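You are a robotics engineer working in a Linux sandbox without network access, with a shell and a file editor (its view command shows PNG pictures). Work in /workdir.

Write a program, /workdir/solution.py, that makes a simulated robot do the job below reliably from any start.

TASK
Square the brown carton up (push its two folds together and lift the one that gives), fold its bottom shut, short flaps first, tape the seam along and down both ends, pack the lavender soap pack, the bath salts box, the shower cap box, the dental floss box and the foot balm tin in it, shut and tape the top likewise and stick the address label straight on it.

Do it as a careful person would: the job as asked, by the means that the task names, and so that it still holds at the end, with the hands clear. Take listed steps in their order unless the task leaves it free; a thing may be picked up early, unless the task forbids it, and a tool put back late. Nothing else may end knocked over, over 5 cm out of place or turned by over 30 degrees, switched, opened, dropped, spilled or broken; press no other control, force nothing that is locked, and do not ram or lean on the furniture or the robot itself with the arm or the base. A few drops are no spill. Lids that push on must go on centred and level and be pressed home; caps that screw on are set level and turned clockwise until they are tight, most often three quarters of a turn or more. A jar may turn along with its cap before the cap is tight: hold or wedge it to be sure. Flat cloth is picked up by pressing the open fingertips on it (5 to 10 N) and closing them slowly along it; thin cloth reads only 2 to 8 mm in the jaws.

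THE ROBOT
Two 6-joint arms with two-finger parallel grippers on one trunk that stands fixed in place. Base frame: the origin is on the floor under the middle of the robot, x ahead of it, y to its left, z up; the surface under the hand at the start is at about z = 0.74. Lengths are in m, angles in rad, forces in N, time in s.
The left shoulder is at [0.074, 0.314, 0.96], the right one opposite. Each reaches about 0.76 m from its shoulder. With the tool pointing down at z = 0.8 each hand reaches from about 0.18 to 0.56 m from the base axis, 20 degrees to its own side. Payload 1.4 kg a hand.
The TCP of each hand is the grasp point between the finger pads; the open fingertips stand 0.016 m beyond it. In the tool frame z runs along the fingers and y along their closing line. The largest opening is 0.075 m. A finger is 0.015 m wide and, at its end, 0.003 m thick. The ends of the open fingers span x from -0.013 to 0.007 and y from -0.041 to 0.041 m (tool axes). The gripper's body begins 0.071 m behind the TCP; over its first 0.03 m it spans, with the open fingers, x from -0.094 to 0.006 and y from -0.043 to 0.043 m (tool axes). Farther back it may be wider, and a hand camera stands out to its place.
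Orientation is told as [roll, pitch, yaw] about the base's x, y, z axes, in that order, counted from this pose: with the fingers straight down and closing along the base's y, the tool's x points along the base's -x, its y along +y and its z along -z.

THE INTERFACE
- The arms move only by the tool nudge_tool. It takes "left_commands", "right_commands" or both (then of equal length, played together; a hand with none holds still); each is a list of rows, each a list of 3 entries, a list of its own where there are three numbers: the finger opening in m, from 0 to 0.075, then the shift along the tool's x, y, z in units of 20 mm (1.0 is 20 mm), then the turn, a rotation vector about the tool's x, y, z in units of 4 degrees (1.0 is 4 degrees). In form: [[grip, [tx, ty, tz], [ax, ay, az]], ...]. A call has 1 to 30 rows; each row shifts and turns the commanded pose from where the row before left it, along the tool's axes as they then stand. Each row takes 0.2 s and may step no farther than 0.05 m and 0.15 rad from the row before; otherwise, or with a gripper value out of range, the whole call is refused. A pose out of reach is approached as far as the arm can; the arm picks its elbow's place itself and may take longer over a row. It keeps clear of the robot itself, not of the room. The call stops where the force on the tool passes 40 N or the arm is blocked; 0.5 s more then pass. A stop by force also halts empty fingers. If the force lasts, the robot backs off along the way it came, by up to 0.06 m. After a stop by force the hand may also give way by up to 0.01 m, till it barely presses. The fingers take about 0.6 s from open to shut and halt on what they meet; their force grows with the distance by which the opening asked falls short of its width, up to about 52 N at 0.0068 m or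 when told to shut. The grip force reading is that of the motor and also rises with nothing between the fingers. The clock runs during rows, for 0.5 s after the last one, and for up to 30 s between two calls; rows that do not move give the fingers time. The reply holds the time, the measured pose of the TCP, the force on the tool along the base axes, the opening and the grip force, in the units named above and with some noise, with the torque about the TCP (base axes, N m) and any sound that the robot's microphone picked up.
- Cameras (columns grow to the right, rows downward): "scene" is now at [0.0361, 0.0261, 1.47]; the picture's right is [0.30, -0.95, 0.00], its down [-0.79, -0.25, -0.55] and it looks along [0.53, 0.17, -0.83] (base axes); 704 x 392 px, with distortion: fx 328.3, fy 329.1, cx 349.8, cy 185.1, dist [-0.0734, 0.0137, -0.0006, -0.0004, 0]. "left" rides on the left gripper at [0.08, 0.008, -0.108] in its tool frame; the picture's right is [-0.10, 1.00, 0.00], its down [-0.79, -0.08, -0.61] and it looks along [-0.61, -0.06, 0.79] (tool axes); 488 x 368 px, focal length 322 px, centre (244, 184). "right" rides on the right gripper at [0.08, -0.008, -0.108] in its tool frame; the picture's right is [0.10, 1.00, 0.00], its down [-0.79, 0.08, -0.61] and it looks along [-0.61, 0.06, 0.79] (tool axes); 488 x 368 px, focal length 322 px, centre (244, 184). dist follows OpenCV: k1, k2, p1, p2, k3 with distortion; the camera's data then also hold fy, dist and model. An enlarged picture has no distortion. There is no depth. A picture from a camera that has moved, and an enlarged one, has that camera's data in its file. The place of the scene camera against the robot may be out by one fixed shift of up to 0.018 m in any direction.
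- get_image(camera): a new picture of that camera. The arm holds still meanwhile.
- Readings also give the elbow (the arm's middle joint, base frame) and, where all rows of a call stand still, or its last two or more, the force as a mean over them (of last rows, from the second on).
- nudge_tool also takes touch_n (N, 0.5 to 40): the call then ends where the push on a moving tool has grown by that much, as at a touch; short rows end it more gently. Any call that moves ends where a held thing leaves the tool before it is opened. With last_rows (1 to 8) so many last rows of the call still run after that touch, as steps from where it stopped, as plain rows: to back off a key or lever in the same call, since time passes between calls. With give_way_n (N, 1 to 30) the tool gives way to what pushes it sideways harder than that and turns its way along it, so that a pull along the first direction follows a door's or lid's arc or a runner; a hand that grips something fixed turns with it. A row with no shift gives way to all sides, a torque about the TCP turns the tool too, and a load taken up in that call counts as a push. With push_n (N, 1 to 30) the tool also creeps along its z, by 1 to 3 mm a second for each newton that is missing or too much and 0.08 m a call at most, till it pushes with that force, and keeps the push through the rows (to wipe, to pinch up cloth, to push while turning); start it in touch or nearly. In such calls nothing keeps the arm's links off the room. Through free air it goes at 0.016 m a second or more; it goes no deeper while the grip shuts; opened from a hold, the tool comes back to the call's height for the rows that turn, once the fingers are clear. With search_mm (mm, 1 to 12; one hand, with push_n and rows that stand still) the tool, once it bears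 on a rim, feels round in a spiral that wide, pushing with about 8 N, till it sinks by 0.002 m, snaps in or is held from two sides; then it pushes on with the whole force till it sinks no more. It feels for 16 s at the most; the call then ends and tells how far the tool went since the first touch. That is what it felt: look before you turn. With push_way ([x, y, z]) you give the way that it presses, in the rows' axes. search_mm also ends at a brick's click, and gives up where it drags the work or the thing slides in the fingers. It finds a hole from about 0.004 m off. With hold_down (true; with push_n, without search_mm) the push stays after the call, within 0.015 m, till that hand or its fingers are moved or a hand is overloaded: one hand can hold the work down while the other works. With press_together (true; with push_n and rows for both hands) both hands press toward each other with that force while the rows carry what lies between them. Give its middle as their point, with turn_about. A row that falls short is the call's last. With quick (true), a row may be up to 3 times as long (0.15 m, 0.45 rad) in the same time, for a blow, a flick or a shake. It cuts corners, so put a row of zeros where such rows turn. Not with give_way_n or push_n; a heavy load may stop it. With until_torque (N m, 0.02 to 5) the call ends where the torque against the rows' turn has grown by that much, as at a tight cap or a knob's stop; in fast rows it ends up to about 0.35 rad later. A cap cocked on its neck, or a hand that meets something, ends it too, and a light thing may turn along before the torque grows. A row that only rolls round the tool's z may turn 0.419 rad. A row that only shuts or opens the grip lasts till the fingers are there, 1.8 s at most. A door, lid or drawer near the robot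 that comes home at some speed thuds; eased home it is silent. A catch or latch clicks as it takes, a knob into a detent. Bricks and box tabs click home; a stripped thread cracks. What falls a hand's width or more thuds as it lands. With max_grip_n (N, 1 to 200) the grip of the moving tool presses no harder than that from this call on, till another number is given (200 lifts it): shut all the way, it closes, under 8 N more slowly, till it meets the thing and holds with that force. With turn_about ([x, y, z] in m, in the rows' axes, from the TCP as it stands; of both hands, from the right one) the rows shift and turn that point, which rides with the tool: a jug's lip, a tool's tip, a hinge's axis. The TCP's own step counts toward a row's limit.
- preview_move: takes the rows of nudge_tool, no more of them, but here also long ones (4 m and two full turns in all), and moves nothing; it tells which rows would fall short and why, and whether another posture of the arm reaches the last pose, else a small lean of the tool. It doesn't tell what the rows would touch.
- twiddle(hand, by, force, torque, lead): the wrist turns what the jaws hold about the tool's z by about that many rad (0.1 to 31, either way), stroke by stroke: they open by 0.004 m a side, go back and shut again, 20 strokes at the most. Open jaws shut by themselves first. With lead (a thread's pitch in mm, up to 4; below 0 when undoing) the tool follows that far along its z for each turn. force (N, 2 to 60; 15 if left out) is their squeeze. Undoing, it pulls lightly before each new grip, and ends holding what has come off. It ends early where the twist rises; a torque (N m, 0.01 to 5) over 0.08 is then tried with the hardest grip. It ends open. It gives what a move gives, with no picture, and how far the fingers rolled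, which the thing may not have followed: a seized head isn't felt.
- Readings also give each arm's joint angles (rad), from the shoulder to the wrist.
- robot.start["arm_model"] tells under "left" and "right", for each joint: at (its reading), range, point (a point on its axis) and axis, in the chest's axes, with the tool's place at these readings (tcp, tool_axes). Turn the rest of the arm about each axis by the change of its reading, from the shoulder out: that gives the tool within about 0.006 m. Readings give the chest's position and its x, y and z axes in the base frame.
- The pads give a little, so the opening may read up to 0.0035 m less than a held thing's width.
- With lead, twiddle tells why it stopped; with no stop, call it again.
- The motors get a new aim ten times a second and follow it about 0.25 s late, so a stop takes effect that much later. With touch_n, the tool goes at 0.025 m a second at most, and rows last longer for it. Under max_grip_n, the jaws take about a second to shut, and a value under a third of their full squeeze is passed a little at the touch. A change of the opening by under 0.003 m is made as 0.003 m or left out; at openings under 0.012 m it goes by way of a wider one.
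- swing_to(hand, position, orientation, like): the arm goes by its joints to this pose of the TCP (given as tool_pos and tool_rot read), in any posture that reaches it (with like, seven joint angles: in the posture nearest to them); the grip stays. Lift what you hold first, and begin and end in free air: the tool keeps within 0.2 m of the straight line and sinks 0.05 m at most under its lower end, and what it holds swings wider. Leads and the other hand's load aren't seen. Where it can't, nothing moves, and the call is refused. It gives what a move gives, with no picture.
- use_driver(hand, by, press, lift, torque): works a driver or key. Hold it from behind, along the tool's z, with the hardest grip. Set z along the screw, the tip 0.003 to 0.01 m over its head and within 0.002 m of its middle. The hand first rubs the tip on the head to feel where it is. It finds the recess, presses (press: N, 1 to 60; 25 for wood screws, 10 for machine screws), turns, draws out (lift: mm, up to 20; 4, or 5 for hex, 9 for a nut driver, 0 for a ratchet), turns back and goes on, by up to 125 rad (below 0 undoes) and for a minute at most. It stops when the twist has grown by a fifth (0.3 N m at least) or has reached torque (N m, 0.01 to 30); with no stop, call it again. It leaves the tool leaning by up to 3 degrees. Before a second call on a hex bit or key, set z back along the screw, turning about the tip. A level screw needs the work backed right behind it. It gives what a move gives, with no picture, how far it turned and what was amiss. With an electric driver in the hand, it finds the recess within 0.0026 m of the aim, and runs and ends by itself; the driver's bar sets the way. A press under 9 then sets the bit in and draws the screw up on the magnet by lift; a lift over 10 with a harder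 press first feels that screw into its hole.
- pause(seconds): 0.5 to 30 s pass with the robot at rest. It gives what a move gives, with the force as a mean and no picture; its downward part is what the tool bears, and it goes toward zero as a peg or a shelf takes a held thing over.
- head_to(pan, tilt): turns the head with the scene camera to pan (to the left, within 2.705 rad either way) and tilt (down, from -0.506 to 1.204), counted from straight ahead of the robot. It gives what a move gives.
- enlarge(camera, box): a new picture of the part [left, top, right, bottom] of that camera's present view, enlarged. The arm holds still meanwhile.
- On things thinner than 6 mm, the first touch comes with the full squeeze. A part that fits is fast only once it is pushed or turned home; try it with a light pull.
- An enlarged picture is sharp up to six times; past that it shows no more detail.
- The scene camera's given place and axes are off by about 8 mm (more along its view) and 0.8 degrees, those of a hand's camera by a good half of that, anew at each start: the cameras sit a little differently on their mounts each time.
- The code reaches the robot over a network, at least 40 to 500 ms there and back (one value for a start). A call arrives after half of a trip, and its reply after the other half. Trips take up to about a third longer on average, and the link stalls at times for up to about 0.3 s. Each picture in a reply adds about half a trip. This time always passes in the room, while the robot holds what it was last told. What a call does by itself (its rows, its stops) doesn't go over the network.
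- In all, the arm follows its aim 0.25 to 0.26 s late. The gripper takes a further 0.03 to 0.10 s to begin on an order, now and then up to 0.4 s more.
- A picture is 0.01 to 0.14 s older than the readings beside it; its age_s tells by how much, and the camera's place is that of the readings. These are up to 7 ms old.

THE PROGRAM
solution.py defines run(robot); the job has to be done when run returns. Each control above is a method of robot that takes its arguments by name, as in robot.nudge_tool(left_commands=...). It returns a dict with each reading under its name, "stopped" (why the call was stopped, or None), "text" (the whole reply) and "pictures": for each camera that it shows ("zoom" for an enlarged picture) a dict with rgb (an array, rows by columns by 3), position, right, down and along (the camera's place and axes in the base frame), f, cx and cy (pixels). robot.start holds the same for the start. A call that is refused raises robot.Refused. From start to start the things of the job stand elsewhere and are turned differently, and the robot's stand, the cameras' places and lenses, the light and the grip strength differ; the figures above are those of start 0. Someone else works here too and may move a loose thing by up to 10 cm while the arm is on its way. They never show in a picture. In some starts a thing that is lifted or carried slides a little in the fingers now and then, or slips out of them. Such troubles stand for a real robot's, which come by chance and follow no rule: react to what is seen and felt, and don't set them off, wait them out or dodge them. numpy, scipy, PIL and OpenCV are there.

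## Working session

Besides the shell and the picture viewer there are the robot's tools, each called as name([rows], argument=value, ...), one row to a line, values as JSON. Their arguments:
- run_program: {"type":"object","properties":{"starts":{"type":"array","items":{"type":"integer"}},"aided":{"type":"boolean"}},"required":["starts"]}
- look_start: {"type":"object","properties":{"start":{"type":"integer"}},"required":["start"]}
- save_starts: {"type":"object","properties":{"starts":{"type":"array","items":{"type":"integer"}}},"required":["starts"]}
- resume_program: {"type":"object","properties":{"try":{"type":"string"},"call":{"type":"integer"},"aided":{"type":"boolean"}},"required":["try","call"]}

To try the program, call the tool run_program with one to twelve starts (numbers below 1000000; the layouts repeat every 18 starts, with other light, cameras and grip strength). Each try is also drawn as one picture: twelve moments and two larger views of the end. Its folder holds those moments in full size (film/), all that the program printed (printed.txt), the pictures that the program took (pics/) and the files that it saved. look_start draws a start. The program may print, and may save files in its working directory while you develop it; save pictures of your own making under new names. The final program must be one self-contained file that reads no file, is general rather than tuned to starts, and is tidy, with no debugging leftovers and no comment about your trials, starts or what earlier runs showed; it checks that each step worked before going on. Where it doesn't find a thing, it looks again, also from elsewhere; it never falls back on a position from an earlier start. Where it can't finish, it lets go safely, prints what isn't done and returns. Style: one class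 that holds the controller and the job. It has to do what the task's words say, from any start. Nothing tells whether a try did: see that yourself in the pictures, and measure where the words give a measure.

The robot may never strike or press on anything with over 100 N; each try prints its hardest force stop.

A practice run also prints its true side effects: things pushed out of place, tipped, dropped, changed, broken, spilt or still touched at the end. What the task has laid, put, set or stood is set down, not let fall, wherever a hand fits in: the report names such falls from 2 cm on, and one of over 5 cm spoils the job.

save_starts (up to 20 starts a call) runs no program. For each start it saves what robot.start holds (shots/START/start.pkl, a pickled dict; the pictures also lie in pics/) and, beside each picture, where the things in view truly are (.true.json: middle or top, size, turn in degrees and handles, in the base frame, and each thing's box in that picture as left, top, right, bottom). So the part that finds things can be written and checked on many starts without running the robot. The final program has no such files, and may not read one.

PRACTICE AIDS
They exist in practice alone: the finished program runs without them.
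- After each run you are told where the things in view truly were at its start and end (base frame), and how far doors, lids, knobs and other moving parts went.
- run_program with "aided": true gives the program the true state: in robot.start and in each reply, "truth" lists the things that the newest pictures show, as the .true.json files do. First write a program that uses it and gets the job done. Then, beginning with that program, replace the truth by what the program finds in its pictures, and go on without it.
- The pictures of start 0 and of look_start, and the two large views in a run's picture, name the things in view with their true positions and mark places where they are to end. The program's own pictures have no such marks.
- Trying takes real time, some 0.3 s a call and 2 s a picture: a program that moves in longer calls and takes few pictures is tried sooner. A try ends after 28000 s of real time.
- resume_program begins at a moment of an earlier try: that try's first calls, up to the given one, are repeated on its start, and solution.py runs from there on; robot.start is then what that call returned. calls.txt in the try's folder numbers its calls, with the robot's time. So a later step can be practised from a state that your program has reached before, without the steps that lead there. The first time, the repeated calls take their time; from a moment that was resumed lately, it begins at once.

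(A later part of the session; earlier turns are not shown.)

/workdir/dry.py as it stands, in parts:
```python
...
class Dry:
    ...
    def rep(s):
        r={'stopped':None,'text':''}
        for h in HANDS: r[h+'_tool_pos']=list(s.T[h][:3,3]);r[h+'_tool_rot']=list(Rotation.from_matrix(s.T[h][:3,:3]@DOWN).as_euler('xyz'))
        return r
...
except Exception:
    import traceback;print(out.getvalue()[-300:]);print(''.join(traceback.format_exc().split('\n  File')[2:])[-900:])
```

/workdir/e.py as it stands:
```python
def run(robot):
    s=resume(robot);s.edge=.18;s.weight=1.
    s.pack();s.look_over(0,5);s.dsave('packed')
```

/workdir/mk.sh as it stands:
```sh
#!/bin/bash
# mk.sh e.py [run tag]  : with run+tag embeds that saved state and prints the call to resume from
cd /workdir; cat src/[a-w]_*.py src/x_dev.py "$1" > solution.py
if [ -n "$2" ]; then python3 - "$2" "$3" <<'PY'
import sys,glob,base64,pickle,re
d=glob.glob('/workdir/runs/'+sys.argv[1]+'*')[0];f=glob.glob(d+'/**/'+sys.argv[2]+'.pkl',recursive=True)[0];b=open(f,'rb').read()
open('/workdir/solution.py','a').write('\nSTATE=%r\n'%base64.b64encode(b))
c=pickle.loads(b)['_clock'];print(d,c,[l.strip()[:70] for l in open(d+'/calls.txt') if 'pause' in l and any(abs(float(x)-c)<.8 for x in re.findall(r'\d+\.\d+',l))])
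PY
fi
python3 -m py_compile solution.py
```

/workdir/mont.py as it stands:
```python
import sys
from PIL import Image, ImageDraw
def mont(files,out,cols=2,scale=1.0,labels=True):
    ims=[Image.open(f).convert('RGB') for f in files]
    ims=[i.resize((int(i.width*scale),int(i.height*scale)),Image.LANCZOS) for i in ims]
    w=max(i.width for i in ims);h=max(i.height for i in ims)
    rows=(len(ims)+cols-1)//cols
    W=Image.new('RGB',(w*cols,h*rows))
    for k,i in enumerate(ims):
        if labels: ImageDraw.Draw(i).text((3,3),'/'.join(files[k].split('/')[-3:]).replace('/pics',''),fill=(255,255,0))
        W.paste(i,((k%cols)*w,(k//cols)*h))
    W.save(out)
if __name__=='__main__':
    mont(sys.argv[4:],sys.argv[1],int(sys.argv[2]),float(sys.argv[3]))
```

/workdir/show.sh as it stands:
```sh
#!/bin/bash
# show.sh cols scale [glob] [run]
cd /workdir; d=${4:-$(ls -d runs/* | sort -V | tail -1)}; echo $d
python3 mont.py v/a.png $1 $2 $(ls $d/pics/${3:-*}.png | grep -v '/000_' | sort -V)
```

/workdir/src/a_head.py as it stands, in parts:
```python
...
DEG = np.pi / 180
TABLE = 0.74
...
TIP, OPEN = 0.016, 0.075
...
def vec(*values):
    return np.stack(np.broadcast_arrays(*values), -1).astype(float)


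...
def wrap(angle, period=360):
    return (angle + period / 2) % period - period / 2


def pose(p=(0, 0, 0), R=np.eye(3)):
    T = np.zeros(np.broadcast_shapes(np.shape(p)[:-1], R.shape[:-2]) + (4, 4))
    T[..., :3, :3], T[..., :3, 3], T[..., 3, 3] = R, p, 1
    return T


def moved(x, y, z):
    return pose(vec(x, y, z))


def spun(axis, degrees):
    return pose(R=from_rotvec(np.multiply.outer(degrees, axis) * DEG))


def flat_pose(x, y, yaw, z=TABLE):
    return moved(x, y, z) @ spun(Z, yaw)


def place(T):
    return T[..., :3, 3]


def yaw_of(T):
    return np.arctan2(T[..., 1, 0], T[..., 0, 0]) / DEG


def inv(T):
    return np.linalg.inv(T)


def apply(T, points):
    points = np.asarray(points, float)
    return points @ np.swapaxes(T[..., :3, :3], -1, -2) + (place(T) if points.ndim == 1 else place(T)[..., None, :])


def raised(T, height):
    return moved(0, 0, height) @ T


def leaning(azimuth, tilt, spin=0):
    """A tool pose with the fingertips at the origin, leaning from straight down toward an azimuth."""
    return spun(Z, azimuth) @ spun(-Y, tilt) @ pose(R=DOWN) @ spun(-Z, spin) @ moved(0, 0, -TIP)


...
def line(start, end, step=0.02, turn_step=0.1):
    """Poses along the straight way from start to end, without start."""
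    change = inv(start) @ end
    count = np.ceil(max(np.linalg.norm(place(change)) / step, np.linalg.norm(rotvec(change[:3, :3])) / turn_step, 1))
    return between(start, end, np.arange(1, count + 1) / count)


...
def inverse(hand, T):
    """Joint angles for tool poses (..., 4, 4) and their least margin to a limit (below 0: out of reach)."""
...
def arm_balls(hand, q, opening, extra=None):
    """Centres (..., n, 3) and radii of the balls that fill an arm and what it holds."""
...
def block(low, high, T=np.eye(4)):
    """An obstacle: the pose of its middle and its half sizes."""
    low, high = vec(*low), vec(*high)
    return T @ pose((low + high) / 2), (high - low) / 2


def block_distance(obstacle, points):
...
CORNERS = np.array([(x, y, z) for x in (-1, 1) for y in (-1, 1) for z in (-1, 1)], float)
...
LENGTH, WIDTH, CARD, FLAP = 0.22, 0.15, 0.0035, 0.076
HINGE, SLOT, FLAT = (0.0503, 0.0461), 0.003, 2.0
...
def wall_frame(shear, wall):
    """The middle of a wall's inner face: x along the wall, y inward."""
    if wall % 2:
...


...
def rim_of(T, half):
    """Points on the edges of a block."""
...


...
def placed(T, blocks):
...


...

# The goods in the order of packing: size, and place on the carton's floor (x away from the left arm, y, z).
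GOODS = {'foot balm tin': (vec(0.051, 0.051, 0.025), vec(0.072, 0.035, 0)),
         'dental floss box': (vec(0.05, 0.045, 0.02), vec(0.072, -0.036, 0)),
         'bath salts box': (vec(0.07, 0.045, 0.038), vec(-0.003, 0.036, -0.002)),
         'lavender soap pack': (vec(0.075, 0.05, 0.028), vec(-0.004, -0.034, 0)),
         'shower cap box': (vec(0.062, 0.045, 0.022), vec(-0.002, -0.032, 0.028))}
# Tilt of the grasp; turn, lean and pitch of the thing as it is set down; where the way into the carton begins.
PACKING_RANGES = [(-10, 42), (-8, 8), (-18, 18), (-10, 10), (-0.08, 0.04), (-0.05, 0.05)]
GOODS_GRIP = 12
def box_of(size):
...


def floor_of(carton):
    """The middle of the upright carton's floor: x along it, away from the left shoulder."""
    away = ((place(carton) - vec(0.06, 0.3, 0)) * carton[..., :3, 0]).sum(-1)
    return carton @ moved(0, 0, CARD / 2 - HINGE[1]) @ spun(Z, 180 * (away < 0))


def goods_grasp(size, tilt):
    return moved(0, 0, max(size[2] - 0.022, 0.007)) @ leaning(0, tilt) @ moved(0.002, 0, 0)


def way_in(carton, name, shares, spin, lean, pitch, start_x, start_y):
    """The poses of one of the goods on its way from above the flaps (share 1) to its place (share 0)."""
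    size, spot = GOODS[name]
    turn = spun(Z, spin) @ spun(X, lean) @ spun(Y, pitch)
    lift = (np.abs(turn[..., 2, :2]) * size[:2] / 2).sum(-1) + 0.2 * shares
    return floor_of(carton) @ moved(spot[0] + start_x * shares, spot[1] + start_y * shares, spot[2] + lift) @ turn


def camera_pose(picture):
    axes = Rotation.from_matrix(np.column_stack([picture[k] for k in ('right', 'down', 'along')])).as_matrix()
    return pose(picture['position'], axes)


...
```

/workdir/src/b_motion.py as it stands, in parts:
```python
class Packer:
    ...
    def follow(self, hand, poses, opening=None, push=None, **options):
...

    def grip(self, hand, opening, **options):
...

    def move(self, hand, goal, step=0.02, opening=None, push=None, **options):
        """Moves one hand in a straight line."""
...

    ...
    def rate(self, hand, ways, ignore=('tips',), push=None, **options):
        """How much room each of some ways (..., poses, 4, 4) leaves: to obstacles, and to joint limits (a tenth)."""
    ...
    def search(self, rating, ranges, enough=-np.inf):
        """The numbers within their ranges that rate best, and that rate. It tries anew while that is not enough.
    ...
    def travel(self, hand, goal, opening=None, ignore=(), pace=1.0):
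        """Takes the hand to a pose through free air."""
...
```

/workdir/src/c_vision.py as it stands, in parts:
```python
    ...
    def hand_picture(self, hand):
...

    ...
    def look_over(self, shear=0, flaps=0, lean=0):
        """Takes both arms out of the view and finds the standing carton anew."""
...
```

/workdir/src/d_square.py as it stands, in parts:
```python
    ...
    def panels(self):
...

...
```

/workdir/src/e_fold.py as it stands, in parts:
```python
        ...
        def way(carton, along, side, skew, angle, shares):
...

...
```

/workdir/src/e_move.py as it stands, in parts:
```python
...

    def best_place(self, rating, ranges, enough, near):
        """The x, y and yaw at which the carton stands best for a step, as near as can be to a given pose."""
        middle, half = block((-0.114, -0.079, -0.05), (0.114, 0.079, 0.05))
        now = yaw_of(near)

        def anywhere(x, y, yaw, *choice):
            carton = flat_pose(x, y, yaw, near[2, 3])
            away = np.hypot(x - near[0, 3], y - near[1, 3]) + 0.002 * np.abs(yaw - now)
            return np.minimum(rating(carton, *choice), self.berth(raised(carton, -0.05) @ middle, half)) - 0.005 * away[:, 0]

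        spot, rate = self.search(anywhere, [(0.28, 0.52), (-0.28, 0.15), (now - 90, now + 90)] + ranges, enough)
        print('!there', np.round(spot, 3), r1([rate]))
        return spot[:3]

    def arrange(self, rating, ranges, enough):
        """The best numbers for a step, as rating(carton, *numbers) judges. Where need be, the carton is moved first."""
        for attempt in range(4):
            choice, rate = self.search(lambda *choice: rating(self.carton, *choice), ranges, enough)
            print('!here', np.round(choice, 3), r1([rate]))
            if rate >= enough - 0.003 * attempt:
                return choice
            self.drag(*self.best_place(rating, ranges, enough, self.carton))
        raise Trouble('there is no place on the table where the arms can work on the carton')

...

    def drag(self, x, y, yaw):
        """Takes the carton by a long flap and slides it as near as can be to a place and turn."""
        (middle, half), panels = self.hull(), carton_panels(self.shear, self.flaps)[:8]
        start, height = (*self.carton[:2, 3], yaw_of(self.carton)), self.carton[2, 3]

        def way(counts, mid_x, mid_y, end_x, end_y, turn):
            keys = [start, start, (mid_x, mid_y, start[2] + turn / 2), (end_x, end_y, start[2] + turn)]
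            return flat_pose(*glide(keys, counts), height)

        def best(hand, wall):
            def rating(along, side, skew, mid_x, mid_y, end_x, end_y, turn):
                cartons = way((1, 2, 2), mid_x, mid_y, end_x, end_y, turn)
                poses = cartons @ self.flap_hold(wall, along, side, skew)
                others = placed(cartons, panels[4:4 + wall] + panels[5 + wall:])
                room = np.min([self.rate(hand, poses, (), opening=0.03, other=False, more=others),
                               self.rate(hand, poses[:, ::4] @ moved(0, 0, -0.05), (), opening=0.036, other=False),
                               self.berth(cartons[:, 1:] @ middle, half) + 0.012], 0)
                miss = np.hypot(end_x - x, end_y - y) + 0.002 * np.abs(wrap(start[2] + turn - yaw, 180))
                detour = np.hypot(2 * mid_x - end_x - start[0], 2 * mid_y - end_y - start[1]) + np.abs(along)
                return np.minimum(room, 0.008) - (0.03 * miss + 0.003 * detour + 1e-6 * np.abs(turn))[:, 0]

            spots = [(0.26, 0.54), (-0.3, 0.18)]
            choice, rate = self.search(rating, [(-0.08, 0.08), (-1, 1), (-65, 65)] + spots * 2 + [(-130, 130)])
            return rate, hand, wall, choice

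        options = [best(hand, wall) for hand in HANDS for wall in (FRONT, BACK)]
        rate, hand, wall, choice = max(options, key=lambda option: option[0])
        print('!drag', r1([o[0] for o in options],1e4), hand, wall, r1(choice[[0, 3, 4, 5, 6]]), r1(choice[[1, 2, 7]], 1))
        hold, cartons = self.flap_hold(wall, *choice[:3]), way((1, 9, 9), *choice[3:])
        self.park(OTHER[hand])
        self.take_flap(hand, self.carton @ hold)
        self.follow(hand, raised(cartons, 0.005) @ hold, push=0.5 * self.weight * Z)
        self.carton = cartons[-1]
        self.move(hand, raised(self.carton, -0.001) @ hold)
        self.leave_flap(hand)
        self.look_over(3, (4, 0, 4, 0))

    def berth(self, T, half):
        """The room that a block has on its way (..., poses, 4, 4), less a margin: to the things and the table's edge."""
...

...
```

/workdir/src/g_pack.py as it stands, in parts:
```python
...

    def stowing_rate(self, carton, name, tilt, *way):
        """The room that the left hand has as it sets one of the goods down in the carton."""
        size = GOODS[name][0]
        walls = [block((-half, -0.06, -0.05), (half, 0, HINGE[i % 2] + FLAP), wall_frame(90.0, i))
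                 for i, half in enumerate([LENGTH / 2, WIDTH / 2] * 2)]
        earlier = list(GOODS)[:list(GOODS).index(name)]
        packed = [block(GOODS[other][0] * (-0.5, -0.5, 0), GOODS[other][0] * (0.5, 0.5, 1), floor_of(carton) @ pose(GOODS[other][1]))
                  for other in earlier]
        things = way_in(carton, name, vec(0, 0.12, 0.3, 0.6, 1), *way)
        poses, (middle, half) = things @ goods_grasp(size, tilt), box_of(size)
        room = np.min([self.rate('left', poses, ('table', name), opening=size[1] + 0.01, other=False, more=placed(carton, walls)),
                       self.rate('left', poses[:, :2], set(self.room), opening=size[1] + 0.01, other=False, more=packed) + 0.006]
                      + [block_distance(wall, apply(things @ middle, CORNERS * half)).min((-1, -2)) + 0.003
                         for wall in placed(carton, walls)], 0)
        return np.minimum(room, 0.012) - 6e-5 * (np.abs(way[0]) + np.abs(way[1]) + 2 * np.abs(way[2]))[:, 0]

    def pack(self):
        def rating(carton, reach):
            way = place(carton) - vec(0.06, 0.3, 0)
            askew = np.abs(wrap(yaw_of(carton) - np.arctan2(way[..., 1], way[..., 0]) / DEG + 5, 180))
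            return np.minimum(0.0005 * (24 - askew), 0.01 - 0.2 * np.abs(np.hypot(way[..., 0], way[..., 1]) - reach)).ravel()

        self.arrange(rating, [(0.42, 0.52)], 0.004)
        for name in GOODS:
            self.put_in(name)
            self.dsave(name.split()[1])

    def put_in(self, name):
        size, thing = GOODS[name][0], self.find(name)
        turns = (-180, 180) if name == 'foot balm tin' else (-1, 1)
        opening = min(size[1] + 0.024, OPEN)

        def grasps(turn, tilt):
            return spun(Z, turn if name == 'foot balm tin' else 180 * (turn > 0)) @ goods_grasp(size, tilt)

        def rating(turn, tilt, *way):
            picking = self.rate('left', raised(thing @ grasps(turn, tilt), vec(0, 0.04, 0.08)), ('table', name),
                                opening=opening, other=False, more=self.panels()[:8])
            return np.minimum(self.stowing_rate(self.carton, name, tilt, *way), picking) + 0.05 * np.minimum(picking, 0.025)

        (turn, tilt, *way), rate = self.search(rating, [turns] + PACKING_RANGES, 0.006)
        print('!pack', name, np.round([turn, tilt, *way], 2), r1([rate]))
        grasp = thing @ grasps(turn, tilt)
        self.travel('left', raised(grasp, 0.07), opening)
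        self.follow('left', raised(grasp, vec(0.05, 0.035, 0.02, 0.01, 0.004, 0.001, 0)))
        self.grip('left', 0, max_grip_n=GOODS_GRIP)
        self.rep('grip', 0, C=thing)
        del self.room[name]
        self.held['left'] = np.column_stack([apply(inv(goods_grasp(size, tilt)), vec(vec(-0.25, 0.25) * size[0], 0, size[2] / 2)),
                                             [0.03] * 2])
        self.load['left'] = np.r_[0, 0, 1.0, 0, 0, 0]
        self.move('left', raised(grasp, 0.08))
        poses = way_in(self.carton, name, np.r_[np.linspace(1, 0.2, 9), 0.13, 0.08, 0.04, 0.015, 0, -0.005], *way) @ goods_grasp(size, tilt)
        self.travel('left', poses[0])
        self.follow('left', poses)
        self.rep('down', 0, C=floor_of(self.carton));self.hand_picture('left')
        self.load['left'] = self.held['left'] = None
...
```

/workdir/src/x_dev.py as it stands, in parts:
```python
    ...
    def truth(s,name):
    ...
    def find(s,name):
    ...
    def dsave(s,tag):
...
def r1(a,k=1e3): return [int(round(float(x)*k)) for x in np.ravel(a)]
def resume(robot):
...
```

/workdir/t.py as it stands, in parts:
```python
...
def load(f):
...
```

```bash
cd /workdir && python3 - <<'EOF'
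s=open('dry.py').read()
s=s.replace("import traceback;print(out.getvalue()[-300:]);print(''.join(traceback.format_exc().split('\\n  File')[2:])[-900:])","import traceback;print(*[l[l.index('!'):][:170] for l in out.getvalue().split('\\n') if '!' in l][-14:],sep='\\n');print(*[f'{f.name}:{f.lineno} {f.line[:110]}' for f in traceback.extract_tb(sys.exc_info()[2])[-4:]],repr(sys.exc_info()[1])[:200],sep='\\n')")
open('dry.py','w').write(s)
EOF
python3 dry.py 7
```

```text
!here [0.484] [-29]
!there [  0.402  -0.028 134.259   0.474] [9]
!drag [-820, 76, 77, 77] right 0 [9, 410, -50, 401, -29] [0, 27, -94]
!here [0.474] [10]
!pack foot balm tin [128.85  42.     5.09  18.    -2.31  -0.01  -0.04] [9]
!pack dental floss box [ -0.55  29.23   0.36 -17.55  -9.01  -0.02   0.02] [8]
!pack bath salts box [ 1.   10.87 -0.68  7.11 10.   -0.08 -0.01] [-3]
run:1636 s.pack();s.look_over(0,5);s.dsave('packed')
pack:1535 self.put_in(name)
put_in:1564 self.travel('left', poses[0])
travel:724 raise Trouble(f'the {hand} hand cannot reach that far')
Trouble('the left hand cannot reach that far')
```

```bash
cd /workdir && python3 - <<'EOF'
s=open('src/a_head.py').read()
s=s.replace("def way_in(carton, name, shares, spin, lean, pitch, start_x, start_y):","def way_in(carton, name, shares, spin, lean, pitch, start_x, start_y, start_pitch):")
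s=s.replace("spun(X, lean) @ spun(Y, pitch)\n","spun(X, lean) @ spun(Y, pitch + start_pitch * shares)\n").replace(".sum(-1) + 0.2 * shares",".sum(-1) + 0.185 * shares")
s=s.replace("(-0.08, 0.04), (-0.05, 0.05)]","(-0.08, 0.04), (-0.05, 0.05), (-30, 15)]")
open('src/a_head.py','w').write(s)
s=open('src/g_pack.py').read()
s=s.replace("[(0.42, 0.52)]","[(0.38, 0.45)]").replace("2 * np.abs(way[2]))","2 * np.abs(way[2]) + 0.2 * np.abs(way[5]))")
open('src/g_pack.py','w').write(s)
EOF
./mk.sh e.py 076 upright; time python3 dry.py 7
```

```text
/workdir/runs/076_start7 557.9 ['254 557.9 s pause']
dry ok 49 calls
!here [0.425] [-29]
!there [  0.374   0.021 130.033   0.42 ] [9]
!drag [-815, 77, 77, 77] right 2 [12, 394, -7, 373, 20] [1, 23, 82]
!here [0.42] [10]
!pack foot balm tin [128.25  40.85   3.38  18.    -0.71  -0.    -0.01   0.91] [9]
!pack dental floss box [ -0.25  28.92  -0.09 -17.33  -9.41  -0.01   0.04   1.93] [8]
!pack bath salts box [ -0.17  12.23  -0.98  10.61  10.     0.03  -0.04 -10.93] [1]
!pack lavender soap pack [ 0.84 13.41 -1.64 -9.21  9.95  0.04  0.04 -9.34] [-3]
!pack shower cap box [ -0.77 -10.     8.   -11.81 -10.    -0.05   0.02  -4.99] [-3]
real	0m7.222s
user	0m7.247s
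sys	0m0.148s
```

```bash
cd /workdir && cat > e.py <<'EOF'
def run(robot):
    s=resume(robot);s.edge=.18;s.weight=1.
    walls = [block((-half, -0.06, -0.05), (half, 0, HINGE[i % 2] + FLAP), wall_frame(90.0, i)) for i, half in enumerate([LENGTH / 2, WIDTH / 2] * 2)]
    for rad,ask in((.38,0),(.44,0),(.5,0),(.44,-20),(.44,20)):
      C=flat_pose(.06+rad*np.cos(-42*DEG),.3+rad*np.sin(-42*DEG),-42+ask,TABLE+.052);box=placed(C,walls);out=[]
      for name in list(GOODS)[2:]:
        size=GOODS[name][0]
        def mk(along,tilt,*way): return way_in(C,name,vec(0,.12,.3,.6,1),*way)@moved(along,0,0)@goods_grasp(size,tilt)
        c,r=s.search(lambda*c:s.rate('left',mk(*c),set(s.room)-{'robot'},opening=size[1]+.01,other=False,more=box),[(-.02,.02),(-25,42)]+PACKING_RANGES[1:])
        q,m=inverse('left',mk(*c));cen,rr=arm_balls('left',q,size[1]+.01)
        D=np.array([block_distance(o,cen)-rr for o in box]);w=np.dstack(np.unravel_index(np.argsort(D.ravel())[:3],D.shape))[0]
        print('!',rad,ask,name[:4],r1([r,m.min()/10]),r1(c[:1]),r1(c[1:5],1),r1(c[5:7]),r1(c[7:],1),w.tolist())
EOF
./mk.sh e.py 076 upright; time python3 dry.py 7
```

```text
/workdir/runs/076_start7 557.9 ['254 557.9 s pause']
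dry ok 0 calls
! 0.38 0 bath [7, 20] [20] [18, -7, 12, 10] [-6, -14] [4] [[1, 0, 10], [3, 0, 17], [3, 1, 17]]
! 0.38 0 lave [6, 11] [20] [-2, -2, -14, -10] [-9, 19] [6] [[1, 0, 10], [3, 0, 17], [0, 0, 44]]
! 0.38 0 show [13, 22] [8] [-9, 0, -17, -9] [-10, 37] [-11] [[1, 0, 16], [3, 0, 17], [1, 0, 10]]
! 0.44 0 bath [7, 44] [20] [0, 2, 13, -7] [40, -29] [-17] [[1, 0, 10], [3, 1, 17], [2, 0, 31]]
! 0.44 0 lave [5, 28] [20] [-1, -6, -16, -10] [26, 19] [-10] [[1, 0, 10], [0, 0, 44], [3, 0, 17]]
! 0.44 0 show [13, 33] [7] [-11, 4, -14, -10] [-9, 44] [-19] [[1, 0, 26], [3, 0, 17], [0, 0, 41]]
! 0.5 0 bath [6, 10] [20] [-1, -8, 13, -7] [38, -27] [-22] [[3, 1, 17], [3, 0, 17], [1, 0, 10]]
! 0.5 0 lave [4, 17] [20] [20, 0, -13, 10] [40, 23] [-19] [[3, 0, 17], [3, 1, 17], [0, 0, 41]]
! 0.5 0 show [7, 8] [20] [14, -4, -17, 5] [40, 27] [-24] [[3, 1, 17], [3, 0, 17], [1, 1, 31]]
! 0.44 -20 bath [10, 42] [20] [-5, -1, 14, -10] [36, -17] [-14] [[3, 0, 17], [3, 1, 17], [1, 2, 44]]
! 0.44 -20 lave [5, 34] [20] [-3, 5, -11, -10] [40, 19] [-17] [[1, 0, 10], [0, 0, 41], [3, 0, 17]]
! 0.44 -20 show [12, 36] [11] [-7, 0, -14, -9] [-22, 39] [-26] [[3, 1, 17], [3, 0, 17], [1, 0, 16]]
! 0.44 20 bath [7, 16] [20] [-4, -7, 11, -9] [39, -14] [-13] [[1, 0, 10], [3, 0, 17], [1, 2, 31]]
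! 0.44 20 lave [8, 43] [20] [-2, -1, -17, -9] [32, 12] [-11] [[3, 0, 17], [1, 0, 10], [3, 1, 17]]
! 0.44 20 show [13, 47] [3] [-12, 4, -17, -9] [-76, 25] [-17] [[1, 0, 10], [1, 0, 26], [1, 0, 16]]
real	0m2.216s
user	0m2.119s
sys	0m0.296s
```

```bash
cd /workdir && python3 - <<'EOF'
s=open('src/a_head.py').read()
s=s.replace('''def goods_grasp(size, tilt):
    return moved(0, 0, max(size[2] - 0.022, 0.007)) @ leaning(0, tilt) @ moved(0.002, 0, 0)''','''def goods_grasp(size, along, tilt):
    return moved(along * (size[0] - 0.05), 0, size[2] - 0.013) @ leaning(0, tilt) @ moved(0.002, 0, 0)''')
s=s.replace("# Tilt of the grasp;","# Place and tilt of the grasp;").replace("PACKING_RANGES = [(-10, 42),","PACKING_RANGES = [(-0.6, 0.6), (-20, 42),")
open('src/a_head.py','w').write(s)
s=open('src/g_pack.py').read()
s=s.replace("name, tilt, *way):","name, along, tilt, *way):").replace("goods_grasp(size, tilt)","goods_grasp(size, along, tilt)").replace("grasps(turn, tilt)","grasps(turn, along, tilt)").replace("def rating(turn, tilt, *way)","def rating(turn, along, tilt, *way)").replace("name, tilt, *way), picking","name, along, tilt, *way), picking").replace("(turn, tilt, *way), rate","(turn, along, tilt, *way), rate").replace("[turn, tilt, *way]","[turn, along, tilt, *way]").replace("[(0.38, 0.45)]","[(0.39, 0.44)]")
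open('src/g_pack.py','w').write(s)
EOF
cat > e.py <<'EOF'
def run(robot):
    s=resume(robot);s.edge=.18;s.weight=1.
    s.pack();s.look_over(0,5);s.dsave('packed')
EOF
./mk.sh e.py 076 upright; time python3 dry.py 7
```

```text
/workdir/runs/076_start7 557.9 ['254 557.9 s pause']
dry ok 51 calls
!here [0.422] [-29]
!there [  0.391   0.032 -41.172   0.426] [9]
!drag [-817, 76, 77, 76] right 0 [-7, 408, 6, 390, 35] [-1, 25, -90]
!here [0.423] [10]
!pack foot balm tin [127.16  -0.29  41.55   4.68  18.    -2.58  -0.    -0.02   1.38] [11]
!pack dental floss box [ -0.59   0.45  28.92  -0.25 -17.35 -10.     0.     0.04  -1.02] [8]
!pack bath salts box [  0.94   0.6   13.38  -3.59  12.33   9.11   0.03  -0.02 -11.85] [8]
!pack lavender soap pack [  0.63   0.6   21.46  -8.   -17.36   9.94   0.04   0.04  -5.98] [0]
!pack shower cap box [ -1.     0.47 -13.55   7.58 -13.53 -10.    -0.03   0.    -9.82] [8]
real	0m6.766s
user	0m6.808s
sys	0m0.128s
```

```bash
cd /workdir && python3 - <<'EOF'
s=open('src/a_head.py').read()
a="""         'bath salts box': (vec(0.07, 0.045, 0.038), vec(-0.003, 0.036, -0.002)),
"""
b="""         'lavender soap pack': (vec(0.075, 0.05, 0.028), vec(-0.004, -0.034, 0)),
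"""
assert a+b in s
s=s.replace(a+b,b+a)
open('src/a_head.py','w').write(s)
EOF
./mk.sh e.py 076 upright; time python3 dry.py 7
```

```text
/workdir/runs/076_start7 557.9 ['254 557.9 s pause']
dry ok 50 calls
!here [0.422] [-29]
!there [  0.391   0.032 -41.172   0.426] [9]
!drag [-817, 76, 77, 76] right 0 [-7, 408, 6, 390, 35] [-1, 25, -90]
!here [0.423] [10]
!pack foot balm tin [127.16  -0.29  41.55   4.68  18.    -2.58  -0.    -0.02   1.38] [11]
!pack dental floss box [ -0.59   0.45  28.92  -0.25 -17.35 -10.     0.     0.04  -1.02] [8]
!pack lavender soap pack [  0.74   0.6   21.55  -8.   -18.    10.     0.03   0.02 -10.73] [0]
!pack bath salts box [  0.31   0.6   13.43  -0.87  12.64   8.54   0.04  -0.03 -13.68] [8]
!pack shower cap box [ -0.25   0.49 -13.38   8.   -14.53 -10.    -0.03   0.04 -14.56] [9]
real	0m7.090s
user	0m7.056s
sys	0m0.164s
```

```bash
cd /workdir && cat > e2.py <<'EOF'
def run(robot):
    s=resume(robot);s.edge=.18;s.weight=1.
    C=s.carton=flat_pose(.39,.035,-41,TABLE+.052);name='lavender soap pack';size=GOODS[name][0]
    walls = [block((-half, -0.06, -0.05), (half, 0, HINGE[i % 2] + FLAP), wall_frame(90.0, i)) for i, half in enumerate([LENGTH / 2, WIDTH / 2] * 2)];box=placed(C,walls)
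    c,r=s.search(lambda*c:s.stowing_rate(C,name,*c),PACKING_RANGES)
    T=way_in(C,name,vec(0,.12,.3,.6,1),*c[2:])@goods_grasp(size,*c[:2])
    q,m=inverse('left',T);cen,rr=arm_balls('left',q,size[1]+.01)
    D=np.array([block_distance(o,cen)-rr for o in box]);w=np.dstack(np.unravel_index(np.argsort(D.ravel())[:4],D.shape))[0]
    print('!',r1([r,m.min()/10,D.min()]),np.round(c,2).tolist(),w.tolist())
    thing=s.find(name)
    for turn in(0,180):print('!',[r1(s.rate('left',raised(thing@spun(Z,turn)@goods_grasp(size,.6,t),vec(0,.04,.08)),('table',name),opening=.074,other=False,more=s.panels()[:8])) for t in(-10,0,10,20,30)])
EOF
./mk.sh e2.py 076 upright; python3 dry.py 7
```

```text
/workdir/runs/076_start7 557.9 ['254 557.9 s pause']
dry ok 0 calls
! [4, 23, 6] [0.6, 15.79, 2.08, -13.01, 9.31, 0.04, 0.03, -8.8] [[1, 0, 10], [3, 0, 17], [1, 2, 44], [0, 0, 41]]
! [[1], [-21], [-10], [-9], [-15]]
! [[-37], [-26], [-20], [-3], [19]]
```

```bash
cd /workdir && python3 - <<'EOF'
s=open('src/a_head.py').read()
i=s.index('# The goods in the order');j=s.index('# Place and tilt of the grasp')
s=s[:i]+'''# The goods with their sizes, and the two rows in which they are packed: each thing's place along the carton.
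GOODS = {'lavender soap pack': vec(0.075, 0.05, 0.028), 'shower cap box': vec(0.062, 0.045, 0.022),
         'foot balm tin': vec(0.051, 0.051, 0.025), 'dental floss box': vec(0.05, 0.045, 0.02),
         'bath salts box': vec(0.07, 0.045, 0.038)}
ROWS = [{'lavender soap pack': 0.047, 'shower cap box': -0.05},
        {'foot balm tin': 0.072, 'dental floss box': -0.072, 'bath salts box': 0.0}]
ROW = 0.035
'''+s[j:]
i=s.index('def floor_of');j=s.index('def camera_pose')
s=s[:i]+'''def floor_of(carton):
    """The middle of the upright carton's floor: x along it, y toward the side of the left shoulder."""
    away = ((place(carton) - vec(0.06, 0.3, 0)) * carton[..., :3, 1]).sum(-1)
    return carton @ moved(0, 0, CARD / 2 - HINGE[1]) @ spun(Z, 180 * (away > 0))


def goods_grasp(size, along, tilt):
    return moved(along * (size[0] - 0.05), 0, size[2] - 0.014) @ leaning(0, tilt) @ moved(0.002, 0, 0)


def way_in(carton, size, spot, shares, spin, lean, pitch, start_x, start_y, start_lean, flip):
    """The poses of one of the goods on its way from above the flaps (share 1) to its place (share 0)."""
    turn = spun(Z, spin) @ spun(X, lean + start_lean * shares) @ spun(Y, pitch) @ spun(Z, 180 * (flip > 0))
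    lift = (np.abs(turn[..., 2, :2]) * size[:2] / 2).sum(-1) + 0.185 * shares
    return floor_of(carton) @ moved(spot + start_x * shares, ROW + start_y * shares, lift) @ turn


'''+s[j:]
i=s.index('PACKING_RANGES =');j=s.index('\n',i)
s=s[:i]+"PACKING_RANGES = [(-0.6, 0.6), (-20, 42), (-8, 8), (0, 18), (-10, 10), (-0.07, 0.07), (-0.05, 0.02), (-35, 5), (-1, 1)]"+s[j:]
open('src/a_head.py','w').write(s)
s=open('src/g_pack.py').read()
i=s.index('    def stowing_rate');j=s.index('    def pack(self)')
s=s[:i]+'''    def stowing_rate(self, carton, size, spot, along, tilt, *way):
        """The room that the left hand has as it sets one of the goods down in the carton."""
        walls = placed(carton, [block((-half, -0.06, -0.05), (half, 0, HINGE[i % 2] + FLAP), wall_frame(90.0, i))
                                for i, half in enumerate([LENGTH / 2, WIDTH / 2] * 2)])
        things, (middle, half) = way_in(carton, size, spot, vec(0, 0.12, 0.3, 0.6, 1), *way), box_of(size)
        poses, options = things @ goods_grasp(size, along, tilt), dict(opening=size[1] + 0.01, other=False)
        room = np.min([self.rate('left', poses, {'table', *GOODS}, more=walls, **options),
                       self.rate('left', poses[:, :2], set(self.room), more=placed(carton, self.packed), **options) + 0.004]
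                      + [block_distance(wall, apply(things @ middle, CORNERS * half)).min((-1, -2)) + 0.002 for wall in walls], 0)
        return np.minimum(room, 0.012) - 5e-5 * (np.abs(way[0]) + np.abs(way[1]) + 2 * np.abs(way[2]) + 0.2 * np.abs(way[5]))[:, 0]

'''+s[j:]
open('src/g_pack.py','w').write(s)
EOF
cat > e2.py <<'EOF'
def run(robot):
    s=resume(robot);s.edge=.18;s.weight=1.;s.packed=[]
    for rad,ask in((.38,0),(.44,0),(.5,0),(.55,0),(.47,-15),(.47,15),(.47,30),(.47,45)):
      C=flat_pose(.06+rad*np.cos(-48*DEG),.3+rad*np.sin(-48*DEG),42+ask,TABLE+.052);out=[]
      for row in ROWS:
       for name,spot in row.items():
        c,r=s.search(lambda*c:s.stowing_rate(C,GOODS[name],spot,*c),PACKING_RANGES)
        out.append(f"{r*1e3:.0f}({c[1]:.0f},{c[3]:.0f},{c[7]:.0f},{c[8]>0:d})")
      print('!',rad,ask,*out)
EOF
./mk.sh e2.py 076 upright; time python3 dry.py 7
```

```text
/workdir/runs/076_start7 557.9 ['254 557.9 s pause']
dry ok 0 calls
! 0.38 0 -3(22,7,-5,0) -4(24,6,-1,1) -8(30,5,1,0) -6(31,4,4,1) 0(-7,7,-16,0)
! 0.44 0 -4(20,7,-7,0) -5(19,5,-6,1) -8(23,6,-6,0) -6(31,4,-5,1) 0(-5,8,-16,0)
! 0.5 0 -4(23,7,-19,0) -5(21,6,-16,1) -8(31,5,-13,0) -7(31,4,-17,1) -0(17,7,-18,0)
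! 0.55 0 -8(31,6,-25,0) -7(26,6,-24,1) -10(31,4,-26,0) -7(34,5,-23,1) -7(9,2,-24,0)
! 0.47 -15 -2(24,9,-16,0) -5(21,5,-13,1) -6(30,7,-9,0) -5(42,6,-18,1) 1(-1,8,-18,0)
! 0.47 15 -4(20,7,-18,0) -3(12,7,-10,1) -7(42,7,-16,0) -5(34,6,-10,1) 0(-4,8,-15,0)
! 0.47 30 -4(17,7,-19,0) -0(32,9,-11,1) -5(40,12,-23,0) -2(33,8,-2,1) 3(11,9,-19,1)
! 0.47 45 -7(-19,3,-23,1) 3(22,12,-5,1) -10(-19,13,-34,1) 2(33,11,-3,1) 5(15,10,-26,1)
real	0m10.698s
user	0m10.170s
sys	0m0.716s
```

```bash
cd /workdir && sed -i 's/y toward the side of the left shoulder/y away from the left shoulder/; s/spun(Z, 180 \* (away > 0))/spun(Z, 180 * (away < 0))/' src/a_head.py && ./mk.sh e2.py 076 upright; time python3 dry.py 7
```

```text
/workdir/runs/076_start7 557.9 ['254 557.9 s pause']
dry ok 0 calls
! 0.38 0 9(33,18,-12,0) 8(36,18,-7,1) 8(39,18,-7,0) 7(39,18,-3,1) 11(-6,16,-0,1)
! 0.44 0 9(41,18,-5,0) 7(28,16,1,1) 9(37,18,5,0) 8(41,18,-2,1) 11(-6,15,-0,0)
! 0.5 0 9(38,18,-0,0) 8(25,18,0,1) 9(38,18,-1,0) 8(39,18,1,1) 11(-8,16,1,1)
! 0.55 0 9(-17,18,5,1) 8(22,17,4,1) 9(35,18,5,0) 8(40,18,5,1) 11(-5,15,3,1)
! 0.47 -15 7(25,17,-1,0) 9(31,17,1,1) 6(33,18,0,0) 11(42,18,1,1) 11(-7,15,1,0)
! 0.47 15 10(-9,17,-8,1) 7(23,18,-8,1) 10(42,18,1,0) 3(42,18,2,1) 11(-0,14,1,0)
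! 0.47 30 9(41,18,-5,0) 4(25,16,1,1) 10(42,18,-0,0) -4(34,15,-0,1) 11(-1,15,0,0)
! 0.47 45 10(36,18,0,0) -9(-9,9,1,0) 10(42,18,2,0) -11(-20,7,0,0) 10(7,14,1,0)
real	0m11.220s
user	0m10.461s
sys	0m0.907s
```

```bash
cd /workdir && sed -i 's/^ROW = 0.035/ROW = 0.034/' src/a_head.py && python3 - <<'EOF'
s=open('src/e_move.py').read()
s=s.replace("def best_place(self, rating, ranges, enough, near):","def best_place(self, rating, ranges, enough, period):")
s=s.replace('''is best for a step''','''is best for a step''').replace('''at which the carton stands best for a step, as near as can be to a given pose."""''','''at which the carton stands best for a step, as near as can be to where it is."""''')
s=s.replace("        now = yaw_of(near)\n","        near, now = self.carton, yaw_of(self.carton)\n").replace("(now - 90, now + 90)]","(now - period / 2, now + period / 2)]")
s=s.replace("def arrange(self, rating, ranges, enough):","def arrange(self, rating, ranges, enough, period=180):").replace("self.drag(*self.best_place(rating, ranges, enough, self.carton))","self.drag(*self.best_place(rating, ranges, enough, period), period)")
s=s.replace("def drag(self, x, y, yaw):","def drag(self, x, y, yaw, period):").replace("wrap(start[2] + turn - yaw, 180))\n                detour","wrap(start[2] + turn - yaw, period))\n                detour").replace("[(-130, 130)])\n            return rate, hand, wall","[(-period / 2 - 25, period / 2 + 25)])\n            return rate, hand, wall")
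s=s.replace("cartons = way((1, 2, 2), mid_x","cartons = way((1, 3, 3), mid_x").replace("self.rate(hand, poses[:, ::4] @ moved(0, 0, -0.05), (), opening=0.036, other=False),\n                               self.berth(cartons[:, 1:] @ middle, half) + 0.012]","self.rate(hand, poses[:, ::6] @ moved(0, 0, -0.05), (), opening=0.036, other=False),\n                               self.berth(cartons[:, 1:] @ middle, half) + 0.008]")
s=s.replace("way((1, 9, 9), *choice[3:])","way([1] + [max(8, int(abs(choice[7]) / 10))] * 2, *choice[3:])")
open('src/e_move.py','w').write(s)
s=open('src/g_pack.py').read()
i=s.index('    def pack(self)')
s=s[:i]+'''    def pack(self):
        """Packs one row along the wall that lies away from the left arm, turns the carton round and packs the other."""
        side = np.sign(floor_of(self.carton)[:3, 1] @ self.carton[:3, 1])

        def rating(carton, reach):
            way = place(carton) - vec(0.06, 0.3, 0)
            askew = np.abs(wrap(yaw_of(carton) + 90 * side - np.arctan2(way[..., 1], way[..., 0]) / DEG))
            rim = rim_of(carton, vec(0.114, 0.079, 0.05))
            apart = np.min([block_distance(self.room[name][0], rim).min(-1) for name in GOODS if name in self.room], 0)
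            return np.min([0.0005 * (22 - askew), 0.01 - 0.2 * np.abs(np.hypot(way[..., 0], way[..., 1]) - reach),
                           0.1 * (apart - 0.02) + 0 * reach], 0).ravel()

        for row in ROWS:
            self.arrange(lambda carton, reach: rating(carton + 0 * reach[..., None, None], reach), [(0.42, 0.53)], 0.005, 360)
            for name, spot in row.items():
                self.put_in(name, spot)
                self.dsave(name.split()[1])
            side = -side

    def put_in(self, name, spot):
        size, thing = GOODS[name], self.find(name)
        turns = (-180, 180) if name == 'foot balm tin' else (-1, 1)
        opening = min(size[1] + 0.024, OPEN)

        def grasps(turn, along, tilt):
            return spun(Z, turn if name == 'foot balm tin' else 180 * (turn > 0)) @ goods_grasp(size, along, tilt)

        def rating(turn, along, tilt, *way):
            picking = self.rate('left', raised(thing @ grasps(turn, along, tilt), vec(0, 0.04, 0.08)), ('table', name),
                                opening=opening, other=False, more=self.panels()[:8])
            return np.minimum(self.stowing_rate(self.carton, size, spot, along, tilt, *way), picking) + 0.05 * np.minimum(picking, 0.025)

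        (turn, along, tilt, *way), rate = self.search(rating, [turns] + PACKING_RANGES, 0.006)
        print('!pack', name, np.round([turn, along, tilt, *way], 2), r1([rate]))
        grasp, hold = thing @ grasps(turn, along, tilt), goods_grasp(size, along, tilt)
        self.travel('left', raised(grasp, 0.07), opening)
        self.hand_picture('left')
        self.follow('left', raised(grasp, vec(0.05, 0.035, 0.02, 0.01, 0.004, 0.001, 0)))
        self.grip('left', 0, max_grip_n=GOODS_GRIP)
        self.rep('grip', 0, C=thing)
        del self.room[name]
        self.held['left'] = np.column_stack([apply(inv(hold), vec(vec(-0.2, 0.2) * size[0], 0, size[2] / 2)), [0.03] * 2])
        self.load['left'] = np.r_[0, 0, 1.0, 0, 0, 0]
        self.move('left', raised(grasp, 0.08))
        things = way_in(self.carton, size, spot, np.r_[np.linspace(1, 0.2, 9), 0.13, 0.08, 0.04, 0.015, 0, -0.005], *way)
        self.travel('left', things[0] @ hold)
        self.follow('left', things @ hold)
        self.rep('down', 0, C=floor_of(self.carton))
        self.load['left'] = self.held['left'] = None
        self.grip('left', size[1] + 0.01)
        self.follow('left', things[-2::-1] @ hold)
        self.packed += placed(inv(self.carton) @ floor_of(self.carton) @ moved(spot, ROW, 0), [box_of(size)])
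        self.hand_picture('left');t=self.truth(name)
        if t: print('now',r1(apply(inv(floor_of(self.carton)),t['centre'])),t['yaw'],t['tilt'])
'''
open('src/g_pack.py','w').write(s)
EOF
cat > e.py <<'EOF'
def run(robot):
    s=resume(robot);s.edge=.18;s.weight=1.;s.packed=[]
    s.pack();s.look_over(0,5);s.dsave('packed')
EOF
./mk.sh e.py 076 upright; time python3 dry.py 7
```

```text
/workdir/runs/076_start7 557.9 ['254 557.9 s pause']
dry ok 53 calls
!here [0.49] [9]
!pack lavender soap pack [ 0.57  0.58 31.42  0.05 17.17 -2.19  0.   -0.03  0.76 -0.9 ] [11]
!pack shower cap box [ 0.38  0.32 42.   -4.27 16.4  -9.97 -0.   -0.03 -0.37  0.14] [7]
!here [0.506] [-77]
!there [  0.428  -0.036 228.828   0.498] [8]
!drag [-828, 46, 38, 28] left 2 [80, 437, -33, 390, 14] [-1, 43, 166]
!here [0.425] [4]
!pack foot balm tin [126.9    0.29  42.     6.6   17.84   0.    -0.01   0.01   1.24  -0.47] [5]
!pack dental floss box [-0.82 -0.43 26.02 -0.09 14.04 10.    0.01 -0.02 -2.26  0.93] [4]
!pack bath salts box [-0.19  0.18 -0.82 -0.45 13.71 -0.02 -0.01 -0.01  4.94 -0.38] [12]
real	0m8.526s
user	0m8.502s
sys	0m0.214s
```

```bash
cd /workdir && python3 - <<'EOF'
s=open('src/e_move.py').read()
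s=s.replace("        return spot[:3]\n","        return spot[:3], rate\n")
s=s.replace("""            if rate >= enough - 0.003 * attempt:
                return choice
            self.drag(*self.best_place(rating, ranges, enough, period), period)
""","""            if rate >= enough:
                return choice
            spot, better = self.best_place(rating, ranges, enough, period)
            if rate >= max(better - 0.001 - 0.002 * attempt, enough - 0.012):
                return choice
            self.drag(*spot, period)
""").replace("for attempt in range(4):\n            choice, rate = self.search(lambda *choice: rating(self.carton","for attempt in range(5):\n            choice, rate = self.search(lambda *choice: rating(self.carton")
open('src/e_move.py','w').write(s)
EOF
./mk.sh e.py 076 upright; time python3 dry.py 7
```

```text
/workdir/runs/076_start7 557.9 ['254 557.9 s pause']
dry ok 61 calls
!here [0.49] [9]
!pack lavender soap pack [ 0.57  0.58 31.42  0.05 17.17 -2.19  0.   -0.03  0.76 -0.9 ] [11]
!pack shower cap box [ 0.38  0.32 42.   -4.27 16.4  -9.97 -0.   -0.03 -0.37  0.14] [7]
!here [0.506] [-77]
!there [  0.428  -0.036 228.828   0.498] [8]
!drag [-828, 46, 38, 28] left 2 [80, 437, -33, 390, 14] [-1, 43, 166]
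!here [0.425] [4]
!there [   0.424   -0.067 -136.493    0.518] [9]
!drag [76, 56, 78, 76] right 0 [2, 399, -14, 424, -68] [1, 36, 7]
!here [0.515] [10]
!pack foot balm tin [123.95  -0.54  38.55   2.24  18.     0.17  -0.01  -0.01   1.19  -0.37] [6]
!pack dental floss box [-0.48  0.47 25.61  0.37 16.76  9.68  0.    0.    4.08  0.83] [3]
!pack bath salts box [ 0.71  0.3   0.26  0.03 13.69 -0.23 -0.01 -0.04  1.74 -0.3 ] [13]
real	0m12.238s
user	0m12.031s
sys	0m0.262s
```

resume_program(try="076_start7", call=254, aided=true)

```text
start 7: the program ran to its end; ended at 746 s after 81 calls; force stops 0; side effects: none; picture: runs/077_start7/film.png
truly, at the start (base frame, m): brown carton middle [0.426, 0.039, 0.742], turned -92.0 degrees; lavender soap pack middle [0.353, 0.226, 0.754], turned 92.0 degrees; brown carton inside top [0.381, 0.041, 0.818], turned -92.0 degrees; bath salts box middle [0.33, 0.336, 0.759], turned 92.0 degrees; shower cap box middle [0.433, 0.288, 0.751], turned -112.0 degrees; dental floss box middle [0.385, 0.445, 0.75], turned 28.0 degrees; foot balm tin middle [0.248, 0.269, 0.752], turned 164.0 degrees; address label middle [0.635, -0.202, 0.815], turned -69.0 degrees; blue tape gun middle [0.433, -0.408, 0.769], turned -7.0 degrees; brown carton left bottom flap middle [0.342, 0.078, 0.748], turned to 0.0 degrees (shut 90.0, open 0.0); brown carton right bottom flap middle [0.333, -0.142, 0.744], turned to -0.0 degrees (shut 90.0, open 0.0); brown carton left wall middle [0.427, 0.074, 0.748], turned to 2.0 degrees (shut 90.0, open 0.0); brown carton front bottom flap middle [0.337, 0.043, 0.742], turned to 0.0 degrees (shut 90.0, open 0.0); brown carton right wall middle [0.418, -0.146, 0.744], turned to 2.0 degrees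 (shut 90.0, open 0.0); brown carton back bottom flap middle [0.331, -0.107, 0.751], turned to 0.0 degrees (shut 90.0, open 0.0); brown carton back wall middle [0.419, -0.111, 0.751], turned to 178.0 degrees (shut 90.0, open 0.0)
truly, at the end (base frame, m): brown carton middle [0.378, 0.051, 0.792], turned 50.0 degrees; lavender soap pack middle [0.44, 0.058, 0.761], turned -129.0 degrees; brown carton inside top [0.437, 0.002, 0.748], turned 50.0 degrees; bath salts box middle [0.464, -0.016, 0.763], turned -130.0 degrees; shower cap box middle [0.377, -0.011, 0.758], turned 45.0 degrees; dental floss box middle [0.513, 0.031, 0.757], turned 52.0 degrees; foot balm tin middle [0.418, -0.07, 0.76], turned 101.0 degrees; address label middle [0.635, -0.202, 0.815], turned -69.0 degrees; blue tape gun middle [0.363, -0.421, 0.769], turned 32.0 degrees; wall lamp plug middle [0.498, 0.612, 1.122], turned -90.0 degrees; brown carton left top flap middle [0.368, -0.081, 0.877], turned to 1.3 degrees (shut 90.0, open 0.0); brown carton front top flap middle [0.377, 0.052, 0.881], turned to -1.4 degrees (shut 90.0, open 0.0); brown carton left wall middle [0.367, -0.082, 0.792], turned to 87.9 degrees (shut 90.0, open 0.0); wall lamp cord middle [0.495, 0.546, 1.343]; brown carton right top flap middle [0.508, 0.087, 0.877], turned to 5.2 degrees (shut 90.0, open 0.0)
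truly, parts that move: brown carton left bottom flap turns from 90 (shut) to 0 (open) degrees: 0 at the start, 0 to 89.9 on the way, 89.9 at the end; brown carton right bottom flap turns from 90 (shut) to 0 (open) degrees: -0 at the start, -0 to 90 on the way, 89.8 at the end; brown carton left wall turns from 90 (shut) to 0 (open) degrees: 2 at the start, 2 to 87.9 on the way, 87.9 at the end; brown carton front bottom flap turns from 90 (shut) to 0 (open) degrees: 0 at the start, 0 to 90.3 on the way, 90.2 at the end; brown carton right wall turns from 90 (shut) to 0 (open) degrees: 2 at the start, 2 to 87.9 on the way, 87.9 at the end; brown carton back bottom flap turns from 90 (shut) to 0 (open) degrees: 0 at the start, 0 to 90.2 on the way, 90.1 at the end; brown carton back wall turns from 90 (shut) to 0 (open) degrees: 178 at the start, 92.1 to 178 on the way, 92.1 at the end; brown carton back top flap turns from 90 (shut) to 0 (open) degrees: 1.5 at the start, -1.3 to 2.5 on the way, 1 at the end
!here [0.49] [9]
!pack lavender soap pack [ 0.57  0.58 31.42  0.05 17.17 -2.19  0.   -0.03  0.76 -0.9 ] [11]
grip l[-13,3,10]F[-1,0,-3]w49.9 r[-642,125,260]F[0,0,0]w24.4 RTF=5.2 
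down l[59,30,23]F[0,0,0]w49.9 r[388,123,252]F[0,0,0]w24.4 RTF=5.2 
now [42, 37, 13] 50.0 0
!pack shower cap box [ 0.38  0.32 42.   -4.27 16.4  -9.97 -0.   -0.03 -0.37  0.14] [7]
grip l[-3,-2,5]F[-1,0,-2]w44.0 r[725,95,260]F[0,0,0]w24.4 RTF=5.2 
down l[-55,36,22]F[0,0,1]w44.0 r[388,123,252]F[0,0,0]w24.4 RTF=5.2 
now [-52, 43, 10] -137.0 0
!here [0.506] [-77]
!there [  0.428  -0.036 228.828   0.498] [8]
!drag [-828, 46, 38, 28] left 2 [80, 437, -33, 390, 14] [-1, 43, 166]
grip l[-80,77,97]F[-1,0,-1]w2.6 r[-388,-123,208]F[0,0,0]w24.4 C[473,-96,792]y-132t90 RTF=5.2 
!survey [388, 16, 792] [-146, 92] [-2, 4, 2, 5, 90, 90, 90, 90] [97] front [343, 77, 792]
seen l[-107,-414,208]F[0,0,-2]w23.6 r[359,283,208]F[0,0,0]w24.4 C[349,77,792]y34t90 RTF=5.2 
!here [0.425] [3]
!there [   0.436    0.003 -129.83     0.478] [9]
!drag [78, 63, 78, 77] left 0 [-11, 419, 17, 438, 3] [1, 18, 16]
grip l[-6,-80,97]F[0,0,-1]w2.6 r[359,283,208]F[0,0,0]w24.4 C[349,78,792]y34t89 RTF=5.2 
!survey [433, 5, 792] [-130, 92] [-2, 4, 2, 5, 90, 90, 90, 90] [96] front [372, 52, 792]
seen l[-200,-411,208]F[0,0,-1]w23.6 r[443,132,208]F[0,0,0]w24.4 C[378,51,792]y50t90 RTF=5.2 
!here [0.476] [10]
!pack foot balm tin [128.24  -0.42  26.51  -0.08  17.75  -9.93  -0.01  -0.04   0.39  -0.63] [6]
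grip l[6,0,10]F[0,0,-2]w50.0 r[-191,662,260]F[0,0,0]w24.4 C[378,51,792]y50t90 RTF=5.2 
down l[69,31,24]F[0,0,0]w50.0 r[443,132,252]F[0,0,0]w24.4 C[378,51,792]y50t90 
now [67, 36, 12] 101.0 0
!pack dental floss box [-0.31 -0.04 25.45 -0.31 16.7  10.    0.02 -0.02  3.2   0.81] [3]
grip l[-4,0,4]F[0,0,-1]w44.0 r[-526,-699,260]F[0,0,0]w24.4 C[378,51,792]y50t90 RTF=5.2 
down l[-71,34,20]F[0,-1,2]w44.0 r[443,131,252]F[0,0,0]w24.4 C[378,51,792]y50t90 RTF=5.2 
now [-72, 44, 9] 52.0 0
!pack bath salts box [-0.66  0.08 -1.89 -0.59 13.47 -0.23 -0.   -0.02  3.92 -0.5 ] [12]
grip l[0,3,22]F[0,0,0]w44.3 r[-752,108,260]F[0,0,0]w24.4 C[378,51,792]y50t90 RTF=5.2 
down l[-1,28,29]F[0,0,0]w44.3 r[444,131,252]F[0,0,0]w24.4 C[378,51,792]y50t90 
now [-4, 37, 15] -130.0 0
!survey [433, 5, 792] [-130, 92] [-2, 1, 2, 6, 90, 90, 90, 90] [98] front [373, 52, 792]
seen l[-200,-409,207]F[0,0,-1]w55.3 r[444,132,208]F[0,0,0]w24.4 C[378,51,792]y50t90 RTF=5.2
```

```bash
cd /workdir; ./show.sh 4 0.55 '*left'; ls runs/077*/pics | tail -3
```

```text
runs/077_start7
387_left.png
391_zoom.json
391_zoom.png
```

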